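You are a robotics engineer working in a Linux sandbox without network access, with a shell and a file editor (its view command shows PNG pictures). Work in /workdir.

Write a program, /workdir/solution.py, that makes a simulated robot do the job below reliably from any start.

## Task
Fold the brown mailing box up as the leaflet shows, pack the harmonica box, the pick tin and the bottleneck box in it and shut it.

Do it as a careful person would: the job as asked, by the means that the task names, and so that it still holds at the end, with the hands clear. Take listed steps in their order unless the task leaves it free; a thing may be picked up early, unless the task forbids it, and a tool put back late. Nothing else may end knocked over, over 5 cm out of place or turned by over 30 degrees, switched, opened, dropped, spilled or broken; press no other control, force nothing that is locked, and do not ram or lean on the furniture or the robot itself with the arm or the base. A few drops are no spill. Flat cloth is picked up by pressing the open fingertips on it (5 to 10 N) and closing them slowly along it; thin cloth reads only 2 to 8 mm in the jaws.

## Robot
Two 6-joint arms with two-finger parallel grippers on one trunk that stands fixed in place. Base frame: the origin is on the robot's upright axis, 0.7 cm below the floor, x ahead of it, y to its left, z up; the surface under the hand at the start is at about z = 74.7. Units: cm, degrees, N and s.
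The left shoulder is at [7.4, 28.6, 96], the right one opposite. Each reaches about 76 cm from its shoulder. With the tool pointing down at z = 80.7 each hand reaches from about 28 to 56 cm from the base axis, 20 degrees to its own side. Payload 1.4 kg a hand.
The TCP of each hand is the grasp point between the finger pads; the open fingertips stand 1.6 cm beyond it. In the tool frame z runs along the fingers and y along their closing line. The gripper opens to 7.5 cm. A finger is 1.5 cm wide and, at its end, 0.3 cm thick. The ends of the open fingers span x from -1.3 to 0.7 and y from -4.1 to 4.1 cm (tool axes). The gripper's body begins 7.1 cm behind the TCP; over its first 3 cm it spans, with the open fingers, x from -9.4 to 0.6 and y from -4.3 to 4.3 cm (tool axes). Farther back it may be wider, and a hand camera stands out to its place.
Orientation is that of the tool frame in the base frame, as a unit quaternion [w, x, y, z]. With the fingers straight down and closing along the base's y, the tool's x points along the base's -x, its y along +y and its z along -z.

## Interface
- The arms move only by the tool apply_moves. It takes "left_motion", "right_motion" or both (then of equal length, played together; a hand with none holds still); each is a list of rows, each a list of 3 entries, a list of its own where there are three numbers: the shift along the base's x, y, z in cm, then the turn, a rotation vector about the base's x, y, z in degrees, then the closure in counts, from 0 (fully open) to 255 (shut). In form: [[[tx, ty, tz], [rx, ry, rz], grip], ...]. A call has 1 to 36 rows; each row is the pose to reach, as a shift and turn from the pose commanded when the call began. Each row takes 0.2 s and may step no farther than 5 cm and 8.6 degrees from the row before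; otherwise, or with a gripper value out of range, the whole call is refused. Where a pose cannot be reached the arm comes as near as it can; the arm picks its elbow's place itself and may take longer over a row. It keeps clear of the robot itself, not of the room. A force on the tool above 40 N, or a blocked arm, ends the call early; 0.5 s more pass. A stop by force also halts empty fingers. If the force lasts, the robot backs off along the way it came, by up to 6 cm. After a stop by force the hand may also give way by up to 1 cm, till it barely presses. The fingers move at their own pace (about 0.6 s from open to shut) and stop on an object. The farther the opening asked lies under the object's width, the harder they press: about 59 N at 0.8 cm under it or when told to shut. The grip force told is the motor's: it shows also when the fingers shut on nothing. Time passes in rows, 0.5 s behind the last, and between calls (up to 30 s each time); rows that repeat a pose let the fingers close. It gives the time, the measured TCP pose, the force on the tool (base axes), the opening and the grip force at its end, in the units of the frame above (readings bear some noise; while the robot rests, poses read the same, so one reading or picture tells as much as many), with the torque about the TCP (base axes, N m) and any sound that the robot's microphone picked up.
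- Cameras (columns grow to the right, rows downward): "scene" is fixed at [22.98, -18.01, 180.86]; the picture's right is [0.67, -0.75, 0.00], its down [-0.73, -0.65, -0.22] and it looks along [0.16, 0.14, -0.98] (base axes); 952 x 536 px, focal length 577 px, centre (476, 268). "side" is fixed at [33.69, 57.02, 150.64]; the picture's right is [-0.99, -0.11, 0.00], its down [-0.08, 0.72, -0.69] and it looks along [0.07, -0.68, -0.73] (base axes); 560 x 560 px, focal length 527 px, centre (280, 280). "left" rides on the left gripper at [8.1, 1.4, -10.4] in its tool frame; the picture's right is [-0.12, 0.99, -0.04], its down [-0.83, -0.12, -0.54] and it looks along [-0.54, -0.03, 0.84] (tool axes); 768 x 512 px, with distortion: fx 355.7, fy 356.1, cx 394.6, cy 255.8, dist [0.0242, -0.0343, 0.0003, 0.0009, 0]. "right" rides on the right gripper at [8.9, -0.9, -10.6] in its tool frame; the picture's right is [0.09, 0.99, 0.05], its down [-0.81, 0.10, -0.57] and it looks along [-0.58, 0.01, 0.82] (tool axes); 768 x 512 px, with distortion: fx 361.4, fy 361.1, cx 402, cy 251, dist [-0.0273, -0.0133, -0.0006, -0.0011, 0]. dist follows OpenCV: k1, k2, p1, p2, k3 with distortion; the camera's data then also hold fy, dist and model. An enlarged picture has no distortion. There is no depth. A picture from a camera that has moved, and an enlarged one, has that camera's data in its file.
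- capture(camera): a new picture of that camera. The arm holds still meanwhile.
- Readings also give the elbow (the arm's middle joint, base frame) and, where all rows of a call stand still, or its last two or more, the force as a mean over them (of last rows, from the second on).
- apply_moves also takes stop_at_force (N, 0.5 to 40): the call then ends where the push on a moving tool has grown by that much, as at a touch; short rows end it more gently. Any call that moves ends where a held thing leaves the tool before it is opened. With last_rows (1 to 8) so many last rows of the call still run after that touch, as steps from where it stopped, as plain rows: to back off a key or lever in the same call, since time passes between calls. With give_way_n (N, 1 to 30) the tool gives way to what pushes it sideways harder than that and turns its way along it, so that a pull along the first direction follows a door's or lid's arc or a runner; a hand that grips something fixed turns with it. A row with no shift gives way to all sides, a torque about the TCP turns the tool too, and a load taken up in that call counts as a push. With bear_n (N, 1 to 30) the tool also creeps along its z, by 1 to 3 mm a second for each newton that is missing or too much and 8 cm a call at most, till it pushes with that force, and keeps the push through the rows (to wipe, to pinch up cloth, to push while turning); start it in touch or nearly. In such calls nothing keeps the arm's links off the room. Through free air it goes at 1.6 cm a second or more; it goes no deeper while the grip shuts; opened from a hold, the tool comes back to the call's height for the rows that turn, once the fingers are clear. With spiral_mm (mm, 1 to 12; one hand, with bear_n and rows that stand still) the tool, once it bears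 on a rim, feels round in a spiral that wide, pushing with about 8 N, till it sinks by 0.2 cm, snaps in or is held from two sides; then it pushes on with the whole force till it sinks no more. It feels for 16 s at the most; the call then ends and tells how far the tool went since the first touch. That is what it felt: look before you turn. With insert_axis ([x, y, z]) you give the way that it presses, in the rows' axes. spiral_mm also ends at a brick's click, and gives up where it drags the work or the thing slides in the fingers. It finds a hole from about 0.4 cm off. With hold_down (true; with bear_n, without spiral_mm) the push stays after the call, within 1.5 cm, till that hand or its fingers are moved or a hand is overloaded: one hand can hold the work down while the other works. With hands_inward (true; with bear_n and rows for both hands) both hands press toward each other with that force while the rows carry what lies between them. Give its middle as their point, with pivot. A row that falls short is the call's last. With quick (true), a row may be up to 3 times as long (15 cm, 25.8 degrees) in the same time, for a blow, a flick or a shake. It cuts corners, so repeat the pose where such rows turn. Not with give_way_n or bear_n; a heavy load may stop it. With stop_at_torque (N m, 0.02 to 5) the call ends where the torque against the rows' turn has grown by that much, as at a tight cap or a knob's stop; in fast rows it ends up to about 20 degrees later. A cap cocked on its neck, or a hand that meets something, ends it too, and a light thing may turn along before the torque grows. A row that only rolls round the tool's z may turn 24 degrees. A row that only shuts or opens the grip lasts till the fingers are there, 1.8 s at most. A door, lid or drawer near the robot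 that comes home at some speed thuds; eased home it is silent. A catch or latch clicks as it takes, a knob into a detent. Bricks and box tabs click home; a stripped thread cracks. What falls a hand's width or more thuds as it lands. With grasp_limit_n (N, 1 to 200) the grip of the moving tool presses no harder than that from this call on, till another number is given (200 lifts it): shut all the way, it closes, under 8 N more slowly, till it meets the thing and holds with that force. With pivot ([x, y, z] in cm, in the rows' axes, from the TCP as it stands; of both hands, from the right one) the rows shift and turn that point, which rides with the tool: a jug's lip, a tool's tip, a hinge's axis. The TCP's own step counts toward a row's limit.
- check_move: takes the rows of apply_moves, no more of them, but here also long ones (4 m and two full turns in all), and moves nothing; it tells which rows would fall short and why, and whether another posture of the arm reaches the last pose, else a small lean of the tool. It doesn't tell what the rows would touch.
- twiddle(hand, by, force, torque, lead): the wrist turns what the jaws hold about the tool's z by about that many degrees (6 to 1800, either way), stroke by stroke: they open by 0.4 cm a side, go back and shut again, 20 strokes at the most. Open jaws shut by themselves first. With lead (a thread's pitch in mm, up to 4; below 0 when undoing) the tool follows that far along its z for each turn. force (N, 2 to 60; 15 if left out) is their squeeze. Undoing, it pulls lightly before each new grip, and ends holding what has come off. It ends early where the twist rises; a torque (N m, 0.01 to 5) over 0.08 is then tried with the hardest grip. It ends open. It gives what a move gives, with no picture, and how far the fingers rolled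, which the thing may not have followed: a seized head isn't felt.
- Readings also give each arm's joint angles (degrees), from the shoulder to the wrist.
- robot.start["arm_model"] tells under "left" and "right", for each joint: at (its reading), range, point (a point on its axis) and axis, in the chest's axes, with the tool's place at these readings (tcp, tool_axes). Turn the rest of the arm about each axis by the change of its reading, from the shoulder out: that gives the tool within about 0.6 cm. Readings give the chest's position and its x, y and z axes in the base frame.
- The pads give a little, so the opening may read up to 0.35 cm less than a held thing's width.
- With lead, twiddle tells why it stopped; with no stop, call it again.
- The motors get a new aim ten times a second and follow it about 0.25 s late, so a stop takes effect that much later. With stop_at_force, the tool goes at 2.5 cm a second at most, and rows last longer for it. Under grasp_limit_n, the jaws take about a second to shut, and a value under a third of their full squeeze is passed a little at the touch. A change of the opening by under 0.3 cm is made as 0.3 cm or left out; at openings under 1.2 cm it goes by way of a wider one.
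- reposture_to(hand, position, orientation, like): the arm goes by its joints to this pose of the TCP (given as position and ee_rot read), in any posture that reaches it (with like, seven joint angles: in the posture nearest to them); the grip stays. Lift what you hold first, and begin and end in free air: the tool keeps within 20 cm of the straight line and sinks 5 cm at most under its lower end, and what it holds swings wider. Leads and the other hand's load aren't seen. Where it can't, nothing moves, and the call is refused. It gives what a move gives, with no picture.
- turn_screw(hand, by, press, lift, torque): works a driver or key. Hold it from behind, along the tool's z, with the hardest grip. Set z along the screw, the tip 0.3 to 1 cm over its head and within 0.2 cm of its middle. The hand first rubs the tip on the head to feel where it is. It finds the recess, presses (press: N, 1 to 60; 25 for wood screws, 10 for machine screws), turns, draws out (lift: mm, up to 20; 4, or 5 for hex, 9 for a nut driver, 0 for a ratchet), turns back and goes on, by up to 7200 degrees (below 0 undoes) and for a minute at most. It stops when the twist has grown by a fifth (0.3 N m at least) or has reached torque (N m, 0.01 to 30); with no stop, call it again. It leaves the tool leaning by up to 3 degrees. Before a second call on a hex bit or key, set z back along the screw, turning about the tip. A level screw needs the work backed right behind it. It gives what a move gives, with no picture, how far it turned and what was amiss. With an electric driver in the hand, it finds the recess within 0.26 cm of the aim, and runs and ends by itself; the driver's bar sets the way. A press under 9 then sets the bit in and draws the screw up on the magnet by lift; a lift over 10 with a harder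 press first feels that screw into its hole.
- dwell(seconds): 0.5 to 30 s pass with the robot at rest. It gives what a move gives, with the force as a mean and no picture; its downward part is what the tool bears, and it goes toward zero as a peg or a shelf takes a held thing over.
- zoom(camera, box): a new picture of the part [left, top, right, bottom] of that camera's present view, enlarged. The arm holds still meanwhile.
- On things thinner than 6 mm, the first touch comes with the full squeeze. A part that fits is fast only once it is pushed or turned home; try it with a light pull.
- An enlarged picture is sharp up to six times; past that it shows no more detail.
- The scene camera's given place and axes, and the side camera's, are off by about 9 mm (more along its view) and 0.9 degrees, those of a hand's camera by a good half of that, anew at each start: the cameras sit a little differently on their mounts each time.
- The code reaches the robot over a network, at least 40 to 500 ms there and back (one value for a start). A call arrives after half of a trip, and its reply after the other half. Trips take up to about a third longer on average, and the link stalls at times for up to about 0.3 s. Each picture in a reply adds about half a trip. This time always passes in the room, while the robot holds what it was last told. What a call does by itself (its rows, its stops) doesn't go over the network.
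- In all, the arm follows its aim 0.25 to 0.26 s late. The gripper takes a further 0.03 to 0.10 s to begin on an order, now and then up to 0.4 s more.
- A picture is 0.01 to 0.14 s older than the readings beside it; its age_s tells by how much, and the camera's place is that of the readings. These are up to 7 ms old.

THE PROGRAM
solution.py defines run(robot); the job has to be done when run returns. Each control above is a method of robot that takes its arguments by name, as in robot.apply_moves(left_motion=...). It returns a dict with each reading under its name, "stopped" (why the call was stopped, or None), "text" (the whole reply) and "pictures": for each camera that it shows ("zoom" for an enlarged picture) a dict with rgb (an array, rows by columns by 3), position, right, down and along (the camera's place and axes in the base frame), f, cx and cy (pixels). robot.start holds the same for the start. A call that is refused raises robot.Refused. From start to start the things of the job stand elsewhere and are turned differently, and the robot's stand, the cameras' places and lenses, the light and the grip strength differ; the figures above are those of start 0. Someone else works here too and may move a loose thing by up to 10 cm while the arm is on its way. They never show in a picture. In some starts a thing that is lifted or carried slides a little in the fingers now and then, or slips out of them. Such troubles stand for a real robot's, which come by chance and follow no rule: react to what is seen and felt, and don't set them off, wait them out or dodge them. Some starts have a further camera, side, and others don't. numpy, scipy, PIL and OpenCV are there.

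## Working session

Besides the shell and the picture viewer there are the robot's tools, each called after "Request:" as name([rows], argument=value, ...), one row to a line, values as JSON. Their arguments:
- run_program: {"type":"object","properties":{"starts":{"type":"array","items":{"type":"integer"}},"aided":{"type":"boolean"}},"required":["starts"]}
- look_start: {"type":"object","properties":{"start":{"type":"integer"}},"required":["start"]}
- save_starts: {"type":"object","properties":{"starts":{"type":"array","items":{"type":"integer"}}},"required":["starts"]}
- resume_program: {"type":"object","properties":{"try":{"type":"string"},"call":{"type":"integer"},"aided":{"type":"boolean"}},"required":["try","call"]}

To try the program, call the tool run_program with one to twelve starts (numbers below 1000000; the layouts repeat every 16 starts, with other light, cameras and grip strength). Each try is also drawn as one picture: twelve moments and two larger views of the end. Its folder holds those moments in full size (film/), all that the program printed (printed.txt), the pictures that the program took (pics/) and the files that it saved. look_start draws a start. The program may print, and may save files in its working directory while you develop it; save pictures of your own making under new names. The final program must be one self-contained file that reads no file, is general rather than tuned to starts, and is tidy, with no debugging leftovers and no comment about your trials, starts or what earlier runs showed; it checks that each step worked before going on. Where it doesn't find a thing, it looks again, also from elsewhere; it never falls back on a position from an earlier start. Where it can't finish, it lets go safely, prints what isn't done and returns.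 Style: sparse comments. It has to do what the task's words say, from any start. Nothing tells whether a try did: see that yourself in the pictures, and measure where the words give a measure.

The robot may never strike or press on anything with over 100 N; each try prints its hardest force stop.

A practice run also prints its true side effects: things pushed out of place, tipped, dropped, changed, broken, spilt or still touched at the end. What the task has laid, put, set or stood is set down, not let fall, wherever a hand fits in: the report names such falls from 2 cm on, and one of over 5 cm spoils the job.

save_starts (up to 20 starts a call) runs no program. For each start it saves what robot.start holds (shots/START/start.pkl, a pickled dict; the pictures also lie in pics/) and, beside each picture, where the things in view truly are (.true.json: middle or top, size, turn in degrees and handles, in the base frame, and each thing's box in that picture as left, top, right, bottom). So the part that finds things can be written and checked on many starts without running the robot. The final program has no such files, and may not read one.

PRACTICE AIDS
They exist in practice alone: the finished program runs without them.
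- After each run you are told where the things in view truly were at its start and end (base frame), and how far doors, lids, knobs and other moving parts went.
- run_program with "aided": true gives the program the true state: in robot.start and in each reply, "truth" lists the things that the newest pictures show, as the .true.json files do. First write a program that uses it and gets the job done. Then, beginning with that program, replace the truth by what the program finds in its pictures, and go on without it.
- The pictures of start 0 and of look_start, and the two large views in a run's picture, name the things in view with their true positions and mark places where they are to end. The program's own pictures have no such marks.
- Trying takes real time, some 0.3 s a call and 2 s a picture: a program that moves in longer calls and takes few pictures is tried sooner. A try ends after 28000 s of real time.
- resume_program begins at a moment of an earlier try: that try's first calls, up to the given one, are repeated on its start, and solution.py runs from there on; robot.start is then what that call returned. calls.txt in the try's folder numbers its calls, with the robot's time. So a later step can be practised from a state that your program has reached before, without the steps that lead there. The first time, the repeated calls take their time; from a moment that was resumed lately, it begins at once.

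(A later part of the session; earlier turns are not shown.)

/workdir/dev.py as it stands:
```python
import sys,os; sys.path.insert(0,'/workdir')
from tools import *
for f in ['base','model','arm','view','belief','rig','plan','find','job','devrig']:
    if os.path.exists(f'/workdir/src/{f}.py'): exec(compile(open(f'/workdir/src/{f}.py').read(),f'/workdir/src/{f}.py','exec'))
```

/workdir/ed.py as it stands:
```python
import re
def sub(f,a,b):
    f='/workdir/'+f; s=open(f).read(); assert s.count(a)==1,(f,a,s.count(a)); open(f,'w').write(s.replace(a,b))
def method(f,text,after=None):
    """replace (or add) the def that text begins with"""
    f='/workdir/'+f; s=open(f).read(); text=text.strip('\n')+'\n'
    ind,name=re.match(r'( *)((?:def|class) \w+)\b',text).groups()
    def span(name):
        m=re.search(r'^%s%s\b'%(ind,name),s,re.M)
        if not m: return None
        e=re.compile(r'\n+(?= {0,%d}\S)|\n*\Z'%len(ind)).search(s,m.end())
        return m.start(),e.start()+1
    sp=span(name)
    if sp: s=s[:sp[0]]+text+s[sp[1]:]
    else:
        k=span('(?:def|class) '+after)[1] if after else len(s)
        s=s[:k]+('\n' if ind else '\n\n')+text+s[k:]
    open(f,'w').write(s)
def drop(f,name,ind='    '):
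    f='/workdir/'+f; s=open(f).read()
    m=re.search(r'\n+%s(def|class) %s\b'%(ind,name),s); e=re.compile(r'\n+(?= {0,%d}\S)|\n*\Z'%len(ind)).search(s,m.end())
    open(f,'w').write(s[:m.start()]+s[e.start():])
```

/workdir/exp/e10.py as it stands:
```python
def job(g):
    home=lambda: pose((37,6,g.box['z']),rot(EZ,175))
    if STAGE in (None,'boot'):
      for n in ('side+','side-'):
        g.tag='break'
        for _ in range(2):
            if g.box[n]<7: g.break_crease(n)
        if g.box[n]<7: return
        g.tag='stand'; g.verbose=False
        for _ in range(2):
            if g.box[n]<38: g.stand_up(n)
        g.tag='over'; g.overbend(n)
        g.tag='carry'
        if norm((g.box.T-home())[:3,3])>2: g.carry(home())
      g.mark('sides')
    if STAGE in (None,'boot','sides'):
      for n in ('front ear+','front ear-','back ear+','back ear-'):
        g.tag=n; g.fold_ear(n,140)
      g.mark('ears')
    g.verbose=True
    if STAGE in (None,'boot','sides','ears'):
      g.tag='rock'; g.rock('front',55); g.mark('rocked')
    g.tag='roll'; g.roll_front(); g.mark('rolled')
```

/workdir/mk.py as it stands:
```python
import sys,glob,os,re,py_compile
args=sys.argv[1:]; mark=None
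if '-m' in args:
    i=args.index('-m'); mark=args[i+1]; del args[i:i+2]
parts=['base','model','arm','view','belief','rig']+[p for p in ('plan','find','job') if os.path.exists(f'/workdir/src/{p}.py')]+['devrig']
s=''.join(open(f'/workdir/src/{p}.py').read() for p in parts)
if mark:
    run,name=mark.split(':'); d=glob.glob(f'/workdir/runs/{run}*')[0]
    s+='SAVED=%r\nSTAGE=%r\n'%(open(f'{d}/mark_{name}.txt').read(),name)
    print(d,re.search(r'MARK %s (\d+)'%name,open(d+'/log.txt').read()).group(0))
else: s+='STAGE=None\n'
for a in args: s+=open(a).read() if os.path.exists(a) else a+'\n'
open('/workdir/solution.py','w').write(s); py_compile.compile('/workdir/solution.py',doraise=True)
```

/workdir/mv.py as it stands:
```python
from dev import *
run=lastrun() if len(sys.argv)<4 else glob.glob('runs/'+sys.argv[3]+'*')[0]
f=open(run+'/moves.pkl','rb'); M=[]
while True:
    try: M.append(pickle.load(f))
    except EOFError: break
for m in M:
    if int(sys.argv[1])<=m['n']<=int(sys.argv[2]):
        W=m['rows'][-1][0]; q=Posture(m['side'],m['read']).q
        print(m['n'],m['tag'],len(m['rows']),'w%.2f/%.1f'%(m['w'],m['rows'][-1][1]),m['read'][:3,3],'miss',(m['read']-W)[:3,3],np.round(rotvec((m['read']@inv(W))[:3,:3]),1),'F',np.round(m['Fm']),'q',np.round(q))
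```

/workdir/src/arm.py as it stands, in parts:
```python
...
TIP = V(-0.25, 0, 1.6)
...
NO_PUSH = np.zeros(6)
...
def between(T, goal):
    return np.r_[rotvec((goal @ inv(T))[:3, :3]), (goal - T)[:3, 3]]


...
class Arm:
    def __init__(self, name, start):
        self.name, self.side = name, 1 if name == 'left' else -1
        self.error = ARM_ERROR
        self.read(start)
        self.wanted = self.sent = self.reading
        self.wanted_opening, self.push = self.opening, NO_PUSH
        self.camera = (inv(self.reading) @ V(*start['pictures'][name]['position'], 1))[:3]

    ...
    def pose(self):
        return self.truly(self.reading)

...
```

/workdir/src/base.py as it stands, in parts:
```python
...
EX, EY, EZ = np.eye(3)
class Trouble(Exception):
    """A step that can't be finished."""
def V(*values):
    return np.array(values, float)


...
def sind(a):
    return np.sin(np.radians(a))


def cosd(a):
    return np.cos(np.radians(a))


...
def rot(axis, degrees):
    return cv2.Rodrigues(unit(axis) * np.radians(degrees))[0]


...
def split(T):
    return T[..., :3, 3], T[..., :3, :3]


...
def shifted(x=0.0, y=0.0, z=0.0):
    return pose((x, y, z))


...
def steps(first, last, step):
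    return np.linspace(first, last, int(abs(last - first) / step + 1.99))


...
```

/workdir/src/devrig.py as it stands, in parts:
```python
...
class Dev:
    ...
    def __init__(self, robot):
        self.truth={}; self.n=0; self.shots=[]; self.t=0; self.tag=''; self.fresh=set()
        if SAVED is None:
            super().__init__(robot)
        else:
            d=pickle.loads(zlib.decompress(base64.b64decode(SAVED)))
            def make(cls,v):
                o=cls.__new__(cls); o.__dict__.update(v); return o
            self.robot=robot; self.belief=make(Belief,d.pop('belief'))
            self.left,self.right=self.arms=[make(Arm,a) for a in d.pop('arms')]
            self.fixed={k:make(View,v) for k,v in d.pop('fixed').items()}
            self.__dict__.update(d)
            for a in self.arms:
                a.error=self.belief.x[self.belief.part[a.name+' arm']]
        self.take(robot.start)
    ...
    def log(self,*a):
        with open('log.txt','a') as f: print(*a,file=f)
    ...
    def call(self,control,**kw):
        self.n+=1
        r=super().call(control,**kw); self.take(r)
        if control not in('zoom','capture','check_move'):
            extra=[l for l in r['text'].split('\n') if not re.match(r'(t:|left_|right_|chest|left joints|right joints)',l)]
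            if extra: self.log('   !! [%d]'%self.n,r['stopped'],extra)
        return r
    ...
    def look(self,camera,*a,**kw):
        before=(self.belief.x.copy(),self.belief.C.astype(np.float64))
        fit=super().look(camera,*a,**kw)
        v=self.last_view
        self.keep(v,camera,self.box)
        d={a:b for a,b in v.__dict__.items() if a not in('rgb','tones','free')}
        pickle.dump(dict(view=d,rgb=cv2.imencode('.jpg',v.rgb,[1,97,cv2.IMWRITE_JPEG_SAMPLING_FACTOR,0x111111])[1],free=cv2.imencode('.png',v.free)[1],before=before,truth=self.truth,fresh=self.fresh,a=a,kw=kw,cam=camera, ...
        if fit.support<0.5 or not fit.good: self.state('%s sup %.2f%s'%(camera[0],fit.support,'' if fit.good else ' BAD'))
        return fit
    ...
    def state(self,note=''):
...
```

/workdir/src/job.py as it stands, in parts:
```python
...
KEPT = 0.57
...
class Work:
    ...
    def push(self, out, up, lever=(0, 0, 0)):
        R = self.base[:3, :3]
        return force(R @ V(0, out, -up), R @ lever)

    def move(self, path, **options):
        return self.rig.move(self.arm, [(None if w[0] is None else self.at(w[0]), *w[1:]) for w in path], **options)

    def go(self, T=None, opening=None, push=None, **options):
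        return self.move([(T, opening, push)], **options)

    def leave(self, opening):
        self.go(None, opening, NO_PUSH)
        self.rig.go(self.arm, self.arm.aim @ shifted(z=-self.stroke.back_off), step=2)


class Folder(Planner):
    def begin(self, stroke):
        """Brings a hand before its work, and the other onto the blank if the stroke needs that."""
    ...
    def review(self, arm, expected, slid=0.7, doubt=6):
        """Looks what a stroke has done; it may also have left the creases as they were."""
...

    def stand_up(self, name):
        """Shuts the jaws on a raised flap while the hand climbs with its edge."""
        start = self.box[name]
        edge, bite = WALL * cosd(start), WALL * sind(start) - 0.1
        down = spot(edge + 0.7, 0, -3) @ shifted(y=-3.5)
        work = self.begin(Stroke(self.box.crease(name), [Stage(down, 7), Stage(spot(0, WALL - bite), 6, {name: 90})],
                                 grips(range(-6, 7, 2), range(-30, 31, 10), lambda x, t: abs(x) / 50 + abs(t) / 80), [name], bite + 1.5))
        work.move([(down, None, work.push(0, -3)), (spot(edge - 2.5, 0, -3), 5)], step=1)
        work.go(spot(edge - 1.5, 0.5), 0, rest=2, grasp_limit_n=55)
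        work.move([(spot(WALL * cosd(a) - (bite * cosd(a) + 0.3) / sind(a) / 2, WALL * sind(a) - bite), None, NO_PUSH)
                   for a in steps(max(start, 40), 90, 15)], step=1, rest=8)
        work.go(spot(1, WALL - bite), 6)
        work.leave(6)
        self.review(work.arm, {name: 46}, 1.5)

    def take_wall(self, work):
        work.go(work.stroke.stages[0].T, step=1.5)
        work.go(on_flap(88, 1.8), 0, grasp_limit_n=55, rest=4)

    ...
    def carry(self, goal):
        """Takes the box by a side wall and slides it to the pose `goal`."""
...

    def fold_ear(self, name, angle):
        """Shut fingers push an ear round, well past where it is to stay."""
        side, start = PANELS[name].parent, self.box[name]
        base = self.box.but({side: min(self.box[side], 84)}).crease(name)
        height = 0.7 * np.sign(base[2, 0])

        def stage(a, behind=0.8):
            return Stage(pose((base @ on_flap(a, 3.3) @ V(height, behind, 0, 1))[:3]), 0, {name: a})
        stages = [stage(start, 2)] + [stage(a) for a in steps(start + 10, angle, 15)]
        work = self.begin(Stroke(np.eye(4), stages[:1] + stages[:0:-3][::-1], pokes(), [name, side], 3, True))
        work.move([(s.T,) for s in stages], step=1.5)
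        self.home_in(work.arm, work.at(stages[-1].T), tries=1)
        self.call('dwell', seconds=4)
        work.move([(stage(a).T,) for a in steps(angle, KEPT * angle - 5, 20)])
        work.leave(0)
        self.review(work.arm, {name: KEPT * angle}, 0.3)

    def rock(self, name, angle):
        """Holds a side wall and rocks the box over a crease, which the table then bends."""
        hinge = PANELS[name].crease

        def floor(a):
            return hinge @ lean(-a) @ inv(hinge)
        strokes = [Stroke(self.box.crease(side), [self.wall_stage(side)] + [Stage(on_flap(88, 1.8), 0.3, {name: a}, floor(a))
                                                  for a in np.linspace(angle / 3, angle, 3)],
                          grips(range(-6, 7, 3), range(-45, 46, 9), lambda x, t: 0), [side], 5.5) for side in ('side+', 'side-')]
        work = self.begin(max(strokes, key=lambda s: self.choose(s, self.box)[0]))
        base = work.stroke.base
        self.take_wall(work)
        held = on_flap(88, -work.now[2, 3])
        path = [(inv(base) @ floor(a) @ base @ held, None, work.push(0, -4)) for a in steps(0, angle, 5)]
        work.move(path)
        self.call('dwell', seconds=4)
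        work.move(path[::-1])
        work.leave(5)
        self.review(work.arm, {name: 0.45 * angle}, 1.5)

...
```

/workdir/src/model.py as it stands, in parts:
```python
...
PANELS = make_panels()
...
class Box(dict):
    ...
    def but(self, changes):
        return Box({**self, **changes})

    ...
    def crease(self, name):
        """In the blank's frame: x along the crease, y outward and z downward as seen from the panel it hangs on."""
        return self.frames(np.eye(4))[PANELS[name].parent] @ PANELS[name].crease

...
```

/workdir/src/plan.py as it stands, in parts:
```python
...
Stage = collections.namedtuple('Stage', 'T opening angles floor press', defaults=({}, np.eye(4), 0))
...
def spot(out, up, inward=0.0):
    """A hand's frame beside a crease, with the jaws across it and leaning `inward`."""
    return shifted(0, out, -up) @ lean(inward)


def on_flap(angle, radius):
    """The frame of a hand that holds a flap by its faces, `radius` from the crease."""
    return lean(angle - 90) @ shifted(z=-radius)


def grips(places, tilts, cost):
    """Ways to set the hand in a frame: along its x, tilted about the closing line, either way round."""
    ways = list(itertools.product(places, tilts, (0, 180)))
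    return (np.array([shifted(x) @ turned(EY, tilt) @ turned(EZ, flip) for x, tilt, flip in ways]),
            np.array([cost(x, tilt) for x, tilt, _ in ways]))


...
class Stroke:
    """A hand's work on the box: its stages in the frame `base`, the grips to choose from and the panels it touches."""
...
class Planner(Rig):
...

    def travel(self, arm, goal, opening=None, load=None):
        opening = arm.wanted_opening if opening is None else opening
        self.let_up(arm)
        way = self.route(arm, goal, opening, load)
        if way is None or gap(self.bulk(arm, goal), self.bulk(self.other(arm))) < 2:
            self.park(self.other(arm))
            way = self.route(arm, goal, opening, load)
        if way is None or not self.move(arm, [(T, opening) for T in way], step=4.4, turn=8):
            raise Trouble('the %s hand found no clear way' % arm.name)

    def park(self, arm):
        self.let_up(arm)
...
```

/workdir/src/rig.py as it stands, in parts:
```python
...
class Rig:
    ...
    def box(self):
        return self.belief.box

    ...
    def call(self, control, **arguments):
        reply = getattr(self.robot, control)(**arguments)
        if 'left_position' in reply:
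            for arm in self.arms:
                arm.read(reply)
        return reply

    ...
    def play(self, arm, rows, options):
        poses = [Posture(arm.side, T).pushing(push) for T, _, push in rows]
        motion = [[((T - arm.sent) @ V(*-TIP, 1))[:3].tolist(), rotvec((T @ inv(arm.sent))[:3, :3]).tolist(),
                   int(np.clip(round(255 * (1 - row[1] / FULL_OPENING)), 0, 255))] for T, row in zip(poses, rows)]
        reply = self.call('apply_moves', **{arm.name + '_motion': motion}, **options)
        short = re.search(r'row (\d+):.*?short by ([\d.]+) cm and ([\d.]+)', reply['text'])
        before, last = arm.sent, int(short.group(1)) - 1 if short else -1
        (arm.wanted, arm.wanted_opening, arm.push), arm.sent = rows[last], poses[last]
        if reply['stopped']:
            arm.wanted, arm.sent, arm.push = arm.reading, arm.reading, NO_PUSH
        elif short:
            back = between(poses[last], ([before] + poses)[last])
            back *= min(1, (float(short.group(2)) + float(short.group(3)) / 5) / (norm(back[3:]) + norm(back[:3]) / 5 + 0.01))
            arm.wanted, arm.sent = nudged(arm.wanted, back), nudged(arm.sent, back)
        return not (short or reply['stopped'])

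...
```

```bash
cd /workdir && ./lg | grep -v choose
```

```text
runs/039_start7
[36] break R sup: box 37.0 19.2 169 (-0.0 +0.1 +0.0 -0) S+=14 | L[10.2 -6.8 3.2] F[1 0 -3] w7.5
   !! [42] stopped in row 2 (left hand): the force on the tool passed its limit at 40 N (the readings are from after the stop); the commanded pose is now the measured one ['stops so far: 1, the hardest at 40 N', 'stopped in row 2 (left hand): the force on the tool passed its limit at 40 N (the readings are from after the stop); the commanded pose is now the measured one']
   !! [43] None ['stops so far: 1, the hardest at 40 N']
   !! [44] None ['stops so far: 1, the hardest at 40 N']
   !! [45] None ['stops so far: 1, the hardest at 40 N']
   !! [46] None ['stops so far: 1, the hardest at 40 N']
[49] stand R sup: box 39.3 18.4 167 (-0.1 +0.1 +0.0 -0) S+=47 | L[12.3 -3.8 5.5] F[-3 -1 -2] w6.0
   !! [50] None ['stops so far: 1, the hardest at 40 N']
   !! [52] None ['stops so far: 1, the hardest at 40 N']
   !! [53] None ['stops so far: 1, the hardest at 40 N']
   !! [54] None ['stops so far: 1, the hardest at 40 N']
   !! [55] None ['stops so far: 1, the hardest at 40 N']
   !! [56] None ['stops so far: 1, the hardest at 40 N']
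   !! [57] None ['stops so far: 1, the hardest at 40 N']
   !! [58] None ['stops so far: 1, the hardest at 40 N']
   !! [59] None ['stops so far: 1, the hardest at 40 N']
   !! [60] None ['stops so far: 1, the hardest at 40 N']
[63] over R sup: box 39.5 18.2 167 (-0.0 +0.0 +0.0 -0) S+=80 | L[9.0 4.2 5.8] F[-4 -1 -3] w5.0
   !! [64] None ['stops so far: 1, the hardest at 40 N']
   !! [66] None ['stops so far: 1, the hardest at 40 N']
   !! [67] None ['stops so far: 1, the hardest at 40 N']
   !! [68] None ['stops so far: 1, the hardest at 40 N']
   !! [69] None ['stops so far: 1, the hardest at 40 N']
   !! [70] None ['stops so far: 1, the hardest at 40 N']
   !! [71] None ['stops so far: 1, the hardest at 40 N']
   !! [72] None ['stops so far: 1, the hardest at 40 N']
[75] carry R sup: box 37.2 6.2 176 (-0.2 +0.1 +0.0 -1) S+=80 | L[9.0 -0.0 5.6] F[-1 1 -1] w5.0
   !! [76] None ['stops so far: 1, the hardest at 40 N']
   !! [78] None ['stops so far: 1, the hardest at 40 N']
   !! [79] None ['stops so far: 1, the hardest at 40 N']
   !! [80] None ['stops so far: 1, the hardest at 40 N']
   !! [81] None ['stops so far: 1, the hardest at 40 N']
   !! [82] None ['stops so far: 1, the hardest at 40 N']
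   !! [83] None ['stops so far: 1, the hardest at 40 N']
   !! [84] None ['stops so far: 1, the hardest at 40 N']
[87] break R sup: box 36.6 6.3 177 (-0.2 +0.0 +0.0 -0) S-=13 S+=79 | L[-10.8 -4.1 2.5] F[-5 3 -3] w7.5
   !! [88] None ['stops so far: 1, the hardest at 40 N']
   !! [90] None ['stops so far: 1, the hardest at 40 N']
   !! [91] None ['stops so far: 1, the hardest at 40 N']
   !! [92] None ['stops so far: 1, the hardest at 40 N']
   !! [93] None ['stops so far: 1, the hardest at 40 N']
   !! [94] None ['stops so far: 1, the hardest at 40 N']
   !! [95] None ['stops so far: 1, the hardest at 40 N']
   !! [96] None ['stops so far: 1, the hardest at 40 N']
   !! [97] None ['stops so far: 1, the hardest at 40 N']
[100] stand R sup: box 34.9 6.2 180 (-0.1 +0.1 +0.0 -0) S-=47 S+=79 F=1 | L[-11.2 -3.6 5.1] F[-0 -0 -1] w6.0
   !! [101] None ['stops so far: 1, the hardest at 40 N']
   !! [103] None ['stops so far: 1, the hardest at 40 N']
   !! [104] None ['stops so far: 1, the hardest at 40 N']
   !! [105] None ['stops so far: 1, the hardest at 40 N']
   !! [106] None ['stops so far: 1, the hardest at 40 N']
   !! [107] None ['stops so far: 1, the hardest at 40 N']
   !! [108] None ['stops so far: 1, the hardest at 40 N']
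   !! [109] None ['stops so far: 1, the hardest at 40 N']
   !! [110] None ['stops so far: 1, the hardest at 40 N']
   !! [111] None ['stops so far: 1, the hardest at 40 N']
[114] over R sup: box 35.4 5.9 180 (-0.1 +0.1 +0.0 -0) S-=86(81) S+=79 FE-=-7(0) BE-=-7(0) | L[-8.1 -0.6 5.7] F[-0 -0 -2] w5.0
  ADOPT ['front ear-', 'back ear-']
   !! [115] None ['stops so far: 1, the hardest at 40 N']
MARK sides 115
   !! [116] None ['stops so far: 1, the hardest at 40 N']
   !! [117] None ['stops so far: 1, the hardest at 40 N']
   !! [118] None ['stops so far: 1, the hardest at 40 N']
   !! [120] None ['stops so far: 1, the hardest at 40 N']
   !! [121] None ['stops so far: 1, the hardest at 40 N']
   !! [122] None ['stops so far: 1, the hardest at 40 N']
   !! [123] None ['stops so far: 1, the hardest at 40 N']
   !! [124] None ['stops so far: 1, the hardest at 40 N']
   !! [125] None ['stops so far: 1, the hardest at 40 N']
   !! [126] None ['stops so far: 1, the hardest at 40 N']
   !! [127] None ['stops so far: 1, the hardest at 40 N']
[130] front ear+ l sup 0.45: box 35.4 5.9 180 (-0.1 +0.0 +0.0 -1) S-=86?(81) S+=63(79) FE-=-7? FE+=-1(94) BE-=-7 F=1 W+=1 | L[5.5 -10.5 4.9] F[-3 1 -2] w0.0 | R[-4.6 24.2 -0.1] F[-1 -0 11] w0.0
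[130] front ear+ R sup: box 35.4 5.9 180 (-0.1 +0.0 +0.0 -1) S-=86?(81) S+=63(79) FE-=-7? FE+=-1(94) BE-=-7 F=1 W+=1 | L[5.5 -10.5 4.9] F[-3 1 -2] w0.0 | R[-4.6 24.2 -0.1] F[-1 -0 11] w0.0
  ADOPT ['side+', 'front ear+']
   !! [131] None ['stops so far: 1, the hardest at 40 N']
[132] front ear- l sup 0.45: box 35.4 5.9 180 (-0.1 +0.1 +0.0 -0) S-=86(81) S+=63? FE-=-7 FE+=-1? BE-=-7 F=1 W+=1 | L[-11.2 -11.8 4.6] F[9 -2 1] w0.0 | R[-4.6 24.2 -0.1] F[0 -0 9] w0.0
   !! [133] None ['stops so far: 1, the hardest at 40 N']
   !! [134] None ['stops so far: 1, the hardest at 40 N']
   !! [135] None ['stops so far: 1, the hardest at 40 N']
   !! [136] None ['stops so far: 1, the hardest at 40 N']
   !! [137] None ['stops so far: 1, the hardest at 40 N']
   !! [138] None ['stops so far: 1, the hardest at 40 N']
   !! [139] None ['stops so far: 1, the hardest at 40 N']
   !! [140] None ['stops so far: 1, the hardest at 40 N']
[141] front ear- s sup 0.13 BAD: box 33.6 5.4 -177 (+1.7 +0.6 +0.0 -3) S-=86(81) S+=63? FE-=7(80) FE+=-1? BE-=-7 T=1 W+=1 | L[-6.2 -10.5 4.9] F[-1 -0 -1] w0.0 | R[-4.3 24.4 -0.1] F[-1 -1 11] w0.0
[142] front ear- s sup 0.14 BAD: box 33.6 5.4 -177 (+1.7 +0.6 +0.0 -3) S-=86(81) S+=63? FE-=7(80) FE+=-1? BE-=-7 T=1 W+=1 | L[-6.2 -10.5 4.9] F[-1 -0 -1] w0.0 | R[-4.3 24.4 -0.1] F[-1 -1 11] w0.0
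[143] front ear- l sup 0.10 BAD: box 33.6 5.4 -177 (+1.7 +0.6 +0.0 -3) S-=86(81) S+=63? FE-=7(80) FE+=-1? BE-=-7 T=1 W+=1 | L[-6.2 -10.5 4.9] F[-1 -0 -1] w0.0 | R[-4.3 24.4 -0.1] F[-1 -1 11] w0.0
[143] front ear- R sup: box 33.6 5.4 -177 (+1.7 +0.6 +0.0 -3) S-=86(81) S+=63? FE-=7(80) FE+=-1? BE-=-7 T=1 W+=1 | L[-6.2 -10.5 4.9] F[-1 -0 -1] w0.0 | R[-4.3 24.4 -0.1] F[-1 -1 11] w0.0
  ADOPT ['x', 'front ear-']
   !! [144] None ['stops so far: 1, the hardest at 40 N']
   !! [145] None ['stops so far: 1, the hardest at 40 N']
   !! [146] None ['stops so far: 1, the hardest at 40 N']
   !! [147] None ['stops so far: 1, the hardest at 40 N']
   !! [149] None ['stops so far: 1, the hardest at 40 N']
   !! [150] None ['stops so far: 1, the hardest at 40 N']
   !! [151] None ['stops so far: 1, the hardest at 40 N']
   !! [152] None ['stops so far: 1, the hardest at 40 N']
   !! [153] None ['stops so far: 1, the hardest at 40 N']
   !! [154] None ['stops so far: 1, the hardest at 40 N']
   !! [155] None ['stops so far: 1, the hardest at 40 N']
   !! [156] None ['stops so far: 1, the hardest at 40 N']
[159] back ear+ R sup: box 33.6 5.4 -177 (-0.1 +0.0 +0.0 +0) S-=86?(81) S+=63 FE-=7 FE+=-1 BE-=-7 BE+=-1 W+=1 | L[-6.0 -17.7 -0.1] F[2 0 16] w0.0 | R[6.5 10.1 6.5] F[4 2 -1] w0.0
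   !! [160] None ['stops so far: 1, the hardest at 40 N']
   !! [162] None ['stops so far: 1, the hardest at 40 N']
   !! [163] None ['stops so far: 1, the hardest at 40 N']
   !! [164] None ['stops so far: 1, the hardest at 40 N']
   !! [165] None ['stops so far: 1, the hardest at 40 N']
   !! [166] None ['stops so far: 1, the hardest at 40 N']
   !! [167] None ['stops so far: 1, the hardest at 40 N']
   !! [168] None ['stops so far: 1, the hardest at 40 N']
   !! [169] None ['stops so far: 1, the hardest at 40 N']
[170] back ear- s sup 0.13 BAD: box 32.1 5.9 179 (+1.3 -0.5 +0.0 +4) S-=86(81) S+=63? FE-=7 FE+=-1 BE-=19(80) BE+=-1 W+=1? | L[-5.9 -17.8 -0.1] F[1 -0 16] w0.0 | R[-6.3 10.6 5.9] F[-1 -1 -2] w0.0
[171] back ear- s sup 0.18 BAD: box 32.1 5.9 179 (+1.3 -0.5 +0.0 +4) S-=86(81) S+=63? FE-=7 FE+=-1 BE-=19(80) BE+=-1 W+=1? | L[-5.9 -17.8 -0.1] F[1 -0 16] w0.0 | R[-6.3 10.6 5.9] F[-1 -1 -2] w0.0
[172] back ear- r sup 0.15 BAD: box 32.1 5.9 179 (+1.3 -0.5 +0.0 +4) S-=86(81) S+=63? FE-=7 FE+=-1 BE-=19(80) BE+=-1 W+=1? | L[-5.9 -17.8 -0.1] F[1 -0 16] w0.0 | R[-6.3 10.6 5.9] F[-1 -1 -2] w0.0
[172] back ear- R sup: box 32.1 5.9 179 (+1.3 -0.5 +0.0 +4) S-=86(81) S+=63? FE-=7 FE+=-1 BE-=19(80) BE+=-1 W+=1? | L[-5.9 -17.8 -0.1] F[1 -0 16] w0.0 | R[-6.3 10.6 5.9] F[-1 -1 -2] w0.0
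  ADOPT ['x', 'side-', 'back ear-']
   !! [173] None ['stops so far: 1, the hardest at 40 N']
MARK ears 173
   !! [174] None ['stops so far: 1, the hardest at 40 N']
   !! [175] None ['stops so far: 1, the hardest at 40 N']
   !! [176] None ['stops so far: 1, the hardest at 40 N']
[177] rock l sup 0.16 BAD: box 32.1 5.9 179 (+0.0 -0.5 +0.0 +4) S-=86 S+=63 FE-=7 FE+=-1? BE-=19 BE+=-1 W+=1? | L[-8.8 2.9 6.2] F[4 -5 1] w3.4
   !! [178] None ['stops so far: 1, the hardest at 40 N']
   !! [179] None ['stops so far: 1, the hardest at 40 N']
   !! [180] None ['stops so far: 1, the hardest at 40 N']
[180] rock :  S-=86 S+=63 FE-=7 FE+=-1? BE-=19 BE+=-1 W+=1? | L[-8.9 3.0 0.9] F[-1 0 1] w3.4
   !! [181] None ['stops so far: 1, the hardest at 40 N']
[181] rock :  S-=88 S+=63 FE-=6 FE+=-1? BE-=19 BE+=-1 W+=1? | L[-8.7 2.9 1.0] F[3 -3 0] w0.2
   !! [182] None ['stops so far: 1, the hardest at 40 N']
[182] rock :  S-=86 S+=63 FE-=7 FE+=-1? BE-=19 BE+=-1 F=2 T=11 I=12 B=-2 L=-1 W+=1? | L[-8.2 -3.8 7.9] F[3 3 3] w0.2
   !! [183] None ['stops so far: 1, the hardest at 40 N']
   !! [184] None ['stops so far: 1, the hardest at 40 N']
[184] rock :  S-=87 S+=63 FE-=7 FE+=-1? BE-=19 F=1 T=1 I=1 B=3 W+=1? | L[-8.7 3.7 1.0] F[3 -4 9] w0.2
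   !! [185] None ['stops so far: 1, the hardest at 40 N']
[185] rock :  S-=86 S+=63 FE-=7 FE+=-1? BE-=19 T=1 I=1 W+=1? | L[-8.7 3.0 0.2] F[-1 -1 1] w4.9
   !! [186] None ['stops so far: 1, the hardest at 40 N']
[186] rock :  S-=86 S+=63 FE-=7 FE+=-1 BE-=19 T=1 I=1 W+=1? | L[-8.8 2.9 4.9] F[1 -2 -0] w4.9
[189] rock R sup: box 32.3 4.8 -177 (-0.1 -0.0 +0.0 -0) S-=86 S+=63 FE-=7 FE+=-1 BE-=19 T=1 I=1 W+=1? | L[-8.7 2.2 4.8] F[1 -2 -0] w4.9
   !! [190] None ['stops so far: 1, the hardest at 40 N']
MARK rocked 190
TROUBLE no hand reaches
```

```bash
cd /workdir && python3 - <<'E'
from ed import *
sub('src/devrig.py',"r'(t:|left_","r'(stops so|t:|left_")
sub('src/devrig.py',"self.log('   !! [%d]'%self.n,r['stopped'],extra)","self.log('   !! [%d]'%self.n,re.sub(r'\\(the readings.*|out of reach, app.*?can:','',' / '.join(extra)))")
sub('src/devrig.py',"        if fit.support<0.5 or not fit.good: self.state('%s sup %.2f%s'%(camera[0],fit.support,'' if fit.good else ' BAD'))","        if fit.support<0.5 or not fit.good: self.log('   [%d] %s %.2f%s'%(self.n,camera,fit.support,'' if fit.good else ' BAD'))")
E
cat > lg <<'E'
#!/bin/bash
cd /workdir; if [ -n "$1" ]; then d=$(ls -d runs/$1* | head -1); else d=$(ls -dt runs/* | head -1); fi; echo $d; sed -E '/ sup/! s/box [-0-9. ]*(TILT[0-9]*)? \([^)]*\)/\1/; / sup/ s/\|.*//' $d/log.txt
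E
grep -E '^\[18[12]\]' runs/039_start7/log.txt; ./py mv.py 40 45 039; ./py mv.py 178 186 039; ls runs/039_start7/film
```

```text
[181] rock : box 32.2 5.2 -177 (-0.1 +0.2 -0.1 +0) S-=88 S+=63 FE-=6 FE+=-1? BE-=19 BE+=-1 W+=1? | L[-8.7 2.9 1.0] F[3 -3 0] w0.2
[182] rock : box 31.1 11.4 -175 TILT24 (+1.0 -6.0 -5.8 -2) S-=86 S+=63 FE-=7 FE+=-1? BE-=19 BE+=-1 F=2 T=11 I=12 B=-2 L=-1 W+=1? | L[-8.2 -3.8 7.9] F[3 3 3] w0.2
40 stand 1 w6.91/7.0 [26.87 25.23 76.72] miss [-0.27 -0.17 -0.14] [-0.4  0.4  0. ] F [ 0. -1. -2.] q [ -0.   6. 150.  20.   2. -80.]
41 stand 4 w5.70/5.0 [26.87 25.46 73.82] miss [-0.01  0.18 -0.16] [ 0.4 -0.1  0.3] F [ 1. -1.  5.] q [ -0.  13. 152.  10.   1. -80.]
42 stand 3 w1.86/0.0 [26.86 25.16 75.45] miss [ 0.96 -0.3   0.99] [-1.3 -3.1 -0.3] F [-7.  5. 23.] q [ -0.   9. 152.  16.   2. -79.]
43 stand 13 w0.19/0.0 [29.88 24.44 77.37] miss [ 0.36 -0.31 -0.62] [-1.1 -1.   0.3] F [-2.  2.  5.] q [ -2.  11. 141.  26.   2. -82.]
44 stand 1 w6.05/6.0 [28.15 24.95 76.74] miss [-0.24 -0.02 -1.25] [0.4 0.6 0.1] F [ 1. -0. -1.] q [ -2.  11. 144.  25.   1. -82.]
45 stand 1 w6.05/6.0 [28.15 24.95 76.74] miss [-0.24 -0.02 -1.25] [0.4 0.6 0.1] F [ 1.  0. -1.] q [ -2.  11. 144.  25.   1. -82.]
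178 rock 1 w3.40/3.4 [40.9   2.72 80.8 ] miss [-0.07  0.2  -1.39] [-0.7 -0.2  0.5] F [ 5. -4. -1.] q [-41.  49.  70.  59.   2.  45.]
179 rock 1 w3.40/3.4 [41.11  2.51 81.35] miss [ 0.07  0.15 -1.21] [-0.8 -0.4  0.3] F [ 0.  0. -1.] q [-41.  49.  68.  61.   2.  45.]
180 rock 5 w3.40/3.4 [41.09  2.51 74.82] miss [ 0.1  -0.04 -0.84] [-0.9 -0.6  0.3] F [ 1. -0.  1.] q [-41.  55.  74.  49.   2.  45.]
181 rock 5 w0.22/0.0 [40.83  2.67 74.87] miss [-0.03  0.13 -0.99] [-0.7 -0.5  0.3] F [-4.  3.  0.] q [-41.  56.  72.  52.   3.  46.]
182 rock 12 w0.22/0.0 [40.04  9.56 82.13] miss [-0.52  0.9  -2.62] [3.2 2.2 1.5] F [-2. -4.  3.] q [-14.  26. 118.  17.  51.  63.]
184 rock 12 w0.22/0.0 [40.84  1.8  74.86] miss [ 0.04 -0.75  0.1 ] [-3.7  0.7  0. ] F [-3.  4.  9.] q [-40.  56.  71.  51.   6.  46.]
185 rock 1 w4.94/5.0 [40.87  2.53 74.09] miss [ 0.05 -0.01 -0.74] [-1.3 -0.2  0.3] F [1. 1. 1.] q [-40.  57.  72.  51.   4.  46.]
186 rock 3 w4.94/5.0 [40.91  2.67 78.79] miss [-0.09  0.1  -1.55] [-1.   0.3  0.4] F [-1.  2. -0.] q [-40.  53.  68.  59.   4.  46.]
00_42s.png
01_63s.png
02_74s.png
03_91s.png
04_119s.png
05_133s.png
06_159s.png
07_178s.png
08_221s.png
09_263s.png
10_295s.png
11_345s.png
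```

```bash
cd /workdir && python3 - <<'E'
from ed import *
method('src/job.py','''
    def fold_ear(self, name, angle):
        side, start = PANELS[name].parent, self.box[name]
        state = {side: min(self.box[side], 84)}
        base = self.box.but(state).crease(name)
        up = np.sign(base[2, 0])
        stages = [Stage(on_flap(a, 4.3), 3.5 if a == start else 0.3, {name: a, **state}) for a in np.linspace(start, angle, 7)]
        work = self.begin(Stroke(base, stages, grips([0.8 * up], up * np.arange(-135, -44, 15), lambda x, t: abs(abs(t) - 90) / 150),
                                 [name], 4, True))
        work.go(stages[0].T, step=1.5)
        work.go(None, 0, grasp_limit_n=20)
        work.move([(on_flap(a, 4.3),) for a in steps(start, angle, 7)])
        self.call('dwell', seconds=5)
        work.move([(on_flap(a, 4.3),) for a in steps(angle, KEPT * angle, 7)])
        work.leave(3)
        self.review(work.arm, {name: KEPT * angle}, 0.3)
''')
method('src/job.py','''
    def stand_up(self, name):
        """Shuts the jaws on a raised flap while the hand climbs with its edge."""
        def climbing(angle):
            width = (bite * cosd(angle) + 0.3) / sind(angle)
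            return (spot(reach * cosd(angle) - width / 2, reach * sind(angle) - bite), max(width - 0.5, 0) * (width > 1.4),
                    work.push(0, np.interp(angle, [25, 55], [-8, 0])))
        start, reach = self.box[name], PANELS[name].reach
        edge, bite = reach * cosd(start), reach * sind(start) - 0.1
        down = spot(edge + 0.7, 0, -3) @ shifted(y=-3.5)
        work = self.begin(Stroke(self.box.crease(name), [Stage(down, 7, press=8), Stage(spot(0, reach - bite), 6, {name: 90})],
                                 grips(range(-6, 7, 2), range(-30, 31, 10), lambda x, t: abs(x) / 50 + abs(t) / 80), [name], bite + 1.5))
        work.move([(down, None, work.push(0, -4)), (spot(edge / 2, 0, -3), edge)], step=1)
        work.move([climbing(a) for a in np.geomspace(start + 6, 90, 11)], step=1, rest=6, grasp_limit_n=55)
        work.go(spot(1, reach - bite), 6)
        work.leave(6)
        self.review(work.arm, {name: 46}, 1.5)
''')
sub('src/job.py',"grips(range(-6, 7, 3), range(-45, 46, 9), lambda x, t: 0), [side], 5.5) for side in ('side+', 'side-')]",
 "grips(s * hinge[1, 3] * V(0.55, 0.75), range(-45, 46, 9), lambda x, t: -abs(x) / 20), [side], 5.5)\n                   for s, side in ((1, 'side+'), (-1, 'side-'))]")
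sub('src/job.py',"path = [(inv(base) @ floor(a) @ base @ held, None, work.push(0, -4))","path = [(inv(base) @ floor(a) @ base @ held, None, work.push(0, -2))")
sub('src/rig.py',"        return not (short or reply['stopped'])","        arm.astray |= bool(short or reply['stopped'])\n        return not (short or reply['stopped'])")
sub('src/arm.py',"self.wanted_opening, self.push = self.opening, NO_PUSH","self.wanted_opening, self.push, self.astray = self.opening, NO_PUSH, False")
method('src/rig.py','''
    def regain(self, arm):
        """After a stop the commanded pose is only roughly known; in free air this sets it anew."""
        if arm.astray:
            p, R = split(arm.sent @ pose(-TIP))
            try:
                self.call('reposture_to', hand=arm.name, position=p.tolist(), orientation=np.roll(Rotation.from_matrix(R).as_quat(), 1).tolist())
                arm.astray = False
            except self.robot.Refused as e:
                self.log('regain refused',e)
''','go')
sub('src/plan.py',"""            raise Trouble('the %s hand found no clear way' % arm.name)
""","""            raise Trouble('the %s hand found no clear way' % arm.name)
        self.regain(arm)
""")
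sub('src/devrig.py',"                a.error=self.belief.x","                a.__dict__.setdefault('astray',True); a.error=self.belief.x")
sub('exp/common.py',"    def travel(","""    def regain(self,arm):
        if arm.astray:
            m=between(arm.sent,arm.reading); t=self.t; super().regain(arm); self.log('  regain',m,between(arm.sent,arm.reading),self.t-t)
    def travel(""")
E
python3 mk.py -m 039:sides exp/common.py exp/e10.py; ./py dry.py 7
```

```text
/workdir/runs/039_start7 MARK sides 115
== 7
  choose 0.10 left x1 t-90 (array([-4.5, 24. ]), array([ 0.,  0., -1.])) 0.2s
  regain [-0. -0. -0.  0.  0.  0.] [-0. -0. -0.  0.  0.  0.] 0.0
  regain [ 0. -0. -0.  0.  0.  0.] [ 0. -0. -0.  0.  0.  0.] 0.0
  choose 1.00 left x-1 t75 (array([-4.5, 24. ]), array([ 0.,  0., -1.])) 0.1s
  choose 0.01 left x-1 t90 (array([-4.5, 24. ]), array([ 0.,  0., -1.])) 0.1s
  choose 0.86 right x1 t-75 (array([  4.5, -17.5]), array([ 0.,  0., -1.])) 0.2s
MARK ears t=90
  choose 0.54 left x-7 t-18  0.0s
  choose 1.00 left x7 t9  0.0s
  choose 1.00 left x7 t9  0.0s
MARK rocked t=112
  choose 0.98 left x2 t0 (array([-4.5, 24. ]), array([ 0.,  0., -1.])) 0.3s
MARK rolled t=144
```

```bash
cd /workdir && python3 - <<'E'
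from ed import *
sub('exp/e10.py',"(37,6,g.box['z']),rot(EZ,175)","(38,5,g.box['z']),rot(EZ,178)")
sub('exp/e10.py',"      for n in ('front ear+'","      if norm((g.box.T-home())[:3,3])>2: g.carry(home())\n      for n in ('front ear+'")
E
python3 mk.py -m 039:sides exp/common.py exp/e10.py; ./py dry.py 7 | grep -v "choose 1.00"
```

```text
/workdir/runs/039_start7 MARK sides 115
== 7
  choose 0.53 left x0 t0  0.0s
  regain [ 0.  0. -0.  0.  0.  0.] [ 0.  0. -0.  0.  0.  0.] 0.0
  regain [ 0. -0. -0.  0.  0. -0.] [ 0. -0. -0.  0.  0. -0.] 0.0
  choose 0.77 left x-1 t90 (array([-4.5, 24. ]), array([ 0.24, -0.24, -0.94])) 0.1s
  choose 0.22 right x1 t-75 (array([ -4.5, -12. ]), array([ 0.,  0., -1.])) 0.1s
MARK ears t=104
  choose 0.97 left x7 t9  0.0s
MARK rocked t=126
  choose 0.98 left x2 t0 (array([-4.5, 24. ]), array([ 0.,  0., -1.])) 0.3s
MARK rolled t=159
```

Request:
resume_program(try="039_start7", call=115, aided=true)

```text
start 7: the program ran to its end; ended at 455 s after 122 calls; force stops 1, the hardest at 40 N; side effects: wj box inner is still touched; wj box lid is still touched; picture: runs/040_start7/film.png
truly, at the start (base frame, cm): brown mailing box middle [36.7, 19.4, 73.7], turned 170.0 degrees; harmonica box middle [66.9, 11.5, 75.8], turned 157.0 degrees; brown mailing box inside top [36.7, 19.2, 73.9], turned 170.0 degrees; pick tin middle [66.4, 4.9, 75.6], turned 166.0 degrees; bottleneck box middle [61.2, -2.2, 76.0], turned 83.0 degrees; teal band t-shirt middle [32.4, -41.2, 76.7], its own corners (two of the hem, then the upper outer ends) [[24.5, -41.4, 73.7], [31.7, -40.8, 73.7], [37.0, -51.3, 73.7], [27.2, -33.4, 73.7]], the middle of its top edge [40.7, -43.8, 74.1], 20% lying open; brown mailing box right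 side middle [25.6, 21.2, 73.7], turned to 0.0 degrees (shut 90.0, open 0.0); brown mailing box front wall middle [38.7, 30.9, 73.7], turned to -0.0 degrees (shut 90.0, open 0.0); brown mailing box right front ear middle [27.6, 32.8, 73.7], turned to -0.0 degrees (shut 90.0, open 0.0); brown mailing box wall top middle [39.1, 33.8, 73.7], turned to -0.0 degrees (shut 90.0, open 0.0); brown mailing box inner wall middle [39.6, 36.6, 73.7], turned to 0.0 degrees (shut 90.0, open 0.0); brown mailing box back wall middle [34.7, 7.8, 73.7], turned to -0.0 degrees (shut 90.0, open 0.0); brown mailing box right back ear middle [23.7, 9.7, 73.7], turned to 0.0 degrees (shut 90.0, open 0.0); brown mailing box left side middle [47.8, 17.5, 73.7], turned to 0.0 degrees (shut 90.0, open 0.0); brown mailing box left front ear middle [49.7, 29.1, 73.7], turned to -0.0 degrees (shut 90.0, open 0.0); brown mailing box left back ear middle [45.8, 6.0, 73.7], turned to 0.0 degrees (shut 90.0, open 0.0)
truly, at the end (base frame, cm): brown mailing box middle [37.9, 5.2, 73.7], turned 178.0 degrees; harmonica box middle [66.9, 11.5, 75.8], turned 157.0 degrees; brown mailing box inside top [37.9, 5.0, 73.9], turned 178.0 degrees; pick tin middle [66.4, 4.9, 75.6], turned 166.0 degrees; bottleneck box middle [61.2, -2.2, 76.0], turned 83.0 degrees; brown mailing box wall top middle [38.2, 14.2, 79.0], turned to 66.8 degrees (shut 90.0, open 0.0); brown mailing box inner wall middle [38.1, 11.4, 79.7], turned to 10.7 degrees (shut 90.0, open 0.0); brown mailing box lid middle [37.1, -17.7, 73.7], turned to 0.0 degrees (shut 90.0, open 0.0); brown mailing box front wall middle [38.2, 14.4, 76.3], turned to 88.5 degrees (shut 90.0, open 0.0); brown mailing box left lid wing middle [47.3, -18.4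, 73.7], turned to 0.2 degrees (shut 90.0, open 0.0); brown mailing box right front ear middle [32.3, 14.0, 76.5], turned to 93.2 degrees (shut 90.0, open 0.0); brown mailing box left front ear middle [44.0, 13.8, 76.4], turned to 89.5 degrees (shut 90.0, open 0.0); brown mailing box lid flap middle [36.8, -28.5, 73.7], turned to 0.0 degrees (shut 90.0, open 0.0); brown mailing box right side middle [29.1, 5.5, 76.3], turned to 85.6 degrees (shut 90.0, open 0.0); brown mailing box back wall middle [37.5, -6.5, 73.7], turned to -0.0 degrees (shut 90.0, open 0.0); brown mailing box right lid wing middle [26.9, -17.7, 73.7], turned to 0.6 degrees (shut 90.0, open 0.0)
truly, parts that move: brown mailing box right side turns from 90 (shut) to 0 (open) degrees: 0 at the start, 0 to 134.5 on the way, 85.6 at the end; brown mailing box front wall turns from 90 (shut) to 0 (open) degrees: -0 at the start, -0 to 94.8 on the way, 88.5 at the end; brown mailing box right front ear turns from 90 (shut) to 0 (open) degrees: -0 at the start, -0.3 to 138.9 on the way, 93.2 at the end; brown mailing box wall top turns from 90 (shut) to 0 (open) degrees: -0 at the start, -0 to 81.2 on the way, 66.8 at the end; brown mailing box inner wall turns from 90 (shut) to 0 (open) degrees: 0 at the start, 0 to 17.9 on the way, 10.7 at the end; brown mailing box back wall turns from 90 (shut) to 0 (open) degrees: -0 at the start, -2.6 to 3.1 on the way, -0 at the end; brown mailing box right back ear turns from 90 (shut) to 0 (open) degrees: 0 at the start, -0.7 to 139.2 on the way, 80.1 at the end; brown mailing box left side turns from 90 (shut) to 0 (open) degrees: 0 at the start, 0 to 144.4 on the way, 87.7 at the end
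```

```bash
cd /workdir && ./lg | grep -v choose | sed -E 's/(BE|W)[-+]=[0-9]*\?? //g'
```

```text
runs/040_start7
  regain [-0.16  0.43  0.41 -0.22  0.25 -1.5 ] [ 0.    0.58  0.09 -0.05  0.11 -0.38] 1.1999999999999886
[128] carry R sup: box 38.0 4.7 178 (-0.2 +0.1 +0.0 -0) S-=86(81) S+=79 FE-=-7 BE-=-7 
  regain [ 0.16 -0.35  0.42  0.23 -0.02  0.07] [ 0.27 -0.4   0.31  0.21  0.    0.11] 1.0999999999999943
[145] front ear+ R sup: box 38.0 4.7 178 (-0.2 +0.1 +0.0 -0) S-=86?(82) S+=78 FE-=-7? FE+=80 BE-=-7 
[159] front ear- R sup: box 37.9 4.7 178 (-0.0 +0.1 +0.0 -0) S-=81 S+=78? FE-=80 FE+=80 BE-=-7 
[175] back ear+ R sup: box 37.9 4.7 178 (-0.1 +0.1 +0.0 -0) S-=81 S+=79 FE-=80 FE+=80 BE-=-7 B=-1 L=1 
[192] back ear- R sup: box 37.9 4.8 178 (-0.1 -0.0 +0.0 -0) S-=81 S+=79 FE-=80 FE+=80 
MARK ears 193
[198] rock :  S-=81 S+=79 FE-=80 FE+=80 | L[9.2 -6.7 2.0] F[-1 1 0] w4.0
[199] rock :  S-=81 S+=89 FE-=80 FE+=80 | L[8.9 -6.7 1.9] F[-1 2 0] w0.2
[200] rock : TILT54 S-=81 S+=88 FE-=81 FE+=86 F=54 B=-3 | L[8.8 -9.6 3.1] F[1 0 6] w0.2
[202] rock :  S-=81 S+=88 FE-=81 FE+=81 F=26 | L[8.9 -7.1 2.0] F[3 -3 1] w0.2
[203] rock :  S-=81 S+=80 FE-=81 FE+=81 F=26 | L[8.8 -6.9 2.0] F[-0 -1 0] w5.0
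[204] rock :  S-=81 S+=80 FE-=81 FE+=81 F=26 | L[8.9 -5.4 6.9] F[0 -1 -2] w5.0
[207] rock R sup: box 37.9 5.2 178 (-0.1 -0.0 +0.0 -0) S-=81 S+=80 FE-=81 FE+=81 F=26 
MARK rocked 208
[211] roll :  S-=81? S+=80? FE-=81 FE+=81 F=26 | L[1.4 -22.1 5.6] F[1 -0 0] w0.0 | R[-4.3 24.3 0.0] F[3 -0 10] w0.0
[214] roll :  S-=81? S+=80? FE-=81 FE+=81 F=26 | L[1.4 -19.4 2.7] F[1 -1 2] w0.0 | R[-4.3 24.3 0.0] F[-0 -0 11] w0.0
[215] roll : TILT2 S-=81? S+=78 FE-=89 FE+=89 F=87 T=6 I=6 B=2 | L[1.7 -8.9 9.1] F[2 -2 3] w0.0 | R[-4.3 24.3 0.0] F[-0 -1 10] w0.0
[216] roll : TILT3 S-=81? S+=78 FE-=104 FE+=101 F=92 T=11 I=8 B=3 | L[1.7 -8.0 9.1] F[2 -3 0] w1.0 | R[-4.3 24.3 0.0] F[0 0 10] w0.0
[217] roll : TILT3 S-=81? S+=78 FE-=110 FE+=106 F=93 T=13 I=11 B=3 | L[1.7 -8.2 8.9] F[2 -3 1] w2.2 | R[-4.3 24.3 0.0] F[1 -0 11] w0.0
[218] roll : TILT1 S-=81? S+=78 FE-=114 FE+=108 F=94 T=16 I=12 B=1 | L[1.7 -8.6 8.3] F[2 -5 2] w3.2 | R[-4.3 24.3 0.0] F[1 1 10] w0.0
[219] roll :  S-=81? S+=78 FE-=118 FE+=111 F=94 T=21 I=13 | L[1.7 -9.1 7.9] F[2 -4 2] w4.4 | R[-4.3 24.3 0.0] F[-0 -1 10] w0.0
[220] roll :  S-=81? S+=78 FE-=118 FE+=114 F=95 T=31 I=13 | L[1.7 -9.1 7.6] F[3 -3 4] w5.6 | R[-4.3 24.3 0.0] F[-0 0 10] w0.0
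[221] roll :  S-=81? S+=77 FE-=116 FE+=116 F=95 T=41 I=13 | L[1.7 -8.9 7.1] F[1 -4 4] w5.9 | R[-4.3 24.3 0.0] F[1 -0 11] w0.0
[222] roll :  S-=81? S+=77 FE-=113 FE+=115 F=95 T=51 I=13 | L[1.6 -8.6 6.6] F[1 -2 4] w5.9 | R[-4.3 24.3 0.0] F[1 1 10] w0.0
[223] roll :  S-=81? S+=78 FE-=114 FE+=114 F=95 T=53 I=13 | L[1.6 -8.6 6.4] F[0 -1 7] w5.9 | R[-4.3 24.3 0.0] F[0 0 10] w0.0
[224] roll :  S-=81? S+=79 FE-=116 FE+=116 F=94 T=57 I=14 | L[1.6 -8.6 6.1] F[1 -1 10] w5.9 | R[-4.3 24.3 0.0] F[1 1 10] w0.0
[225] roll :  S-=81? S+=81 FE-=116 FE+=116 F=94 T=61 I=15 | L[1.6 -8.4 5.9] F[-0 -0 10] w5.4 | R[-4.3 24.3 0.0] F[1 -0 10] w0.0
[226] roll :  S-=83 S+=83 FE-=116 FE+=117 F=93 T=65 I=17 | L[1.5 -8.1 5.6] F[-0 0 12] w4.6 | R[-4.3 24.3 0.0] F[2 0 10] w0.0
[227] roll :  S-=89 S+=90 FE-=114 FE+=116 F=91 T=77 I=18 | L[1.4 -7.8 4.8] F[0 1 12] w3.9 | R[-4.3 24.3 0.0] F[0 -0 9] w0.0
[228] roll snap:  S-=89 S+=90 FE-=114 FE+=116 F=91 T=77 I=18 | L[1.4 -7.8 4.8] F[0 1 12] w3.9 | R[-4.3 24.3 0.0] F[0 -0 9] w0.0
[229] roll :  S-=91 S+=92 FE-=113 FE+=115 F=91 T=81 I=18 | L[1.6 -7.7 4.7] F[2 -3 16] w2.8 | R[-4.3 24.3 0.0] F[1 -0 10] w0.0
[230] roll :  S-=91 S+=92 FE-=113 FE+=115 F=91 T=81 I=18 | L[1.6 -8.1 4.7] F[-0 -0 14] w2.4 | R[-4.3 24.3 0.0] F[1 0 9] w0.0
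[231] roll snap:  S-=91 S+=92 FE-=113 FE+=115 F=91 T=81 I=18 | L[1.6 -8.1 4.7] F[-0 -0 14] w2.4 | R[-4.3 24.3 0.0] F[1 0 9] w0.0
[232] roll :  S-=88 S+=86 FE-=93 FE+=98 F=91 T=73 I=12 | L[1.6 -8.3 5.5] F[2 -2 4] w4.0 | R[-4.3 24.3 0.0] F[1 0 11] w0.0
[233] roll :  S-=88? S+=86 FE-=90 FE+=93 F=88 T=67 I=11 | L[1.6 -8.7 6.0] F[-2 -0 -0] w4.0 | R[-4.3 24.3 0.0] F[-0 1 12] w0.0
   [234] scene 0.44
   [235] side 0.38
   [236] left 0.20 BAD
[236] roll R sup: box 37.9 5.2 178 (-0.2 +0.1 +0.0 +0) S-=88?(81) S+=86(79) FE-=90(81) FE+=93(81) F=88 T=67(74) I=11(110) 
  ADOPT ['top', 'inner', 'side+', 'front ear+', 'front ear-']
MARK rolled 237
```

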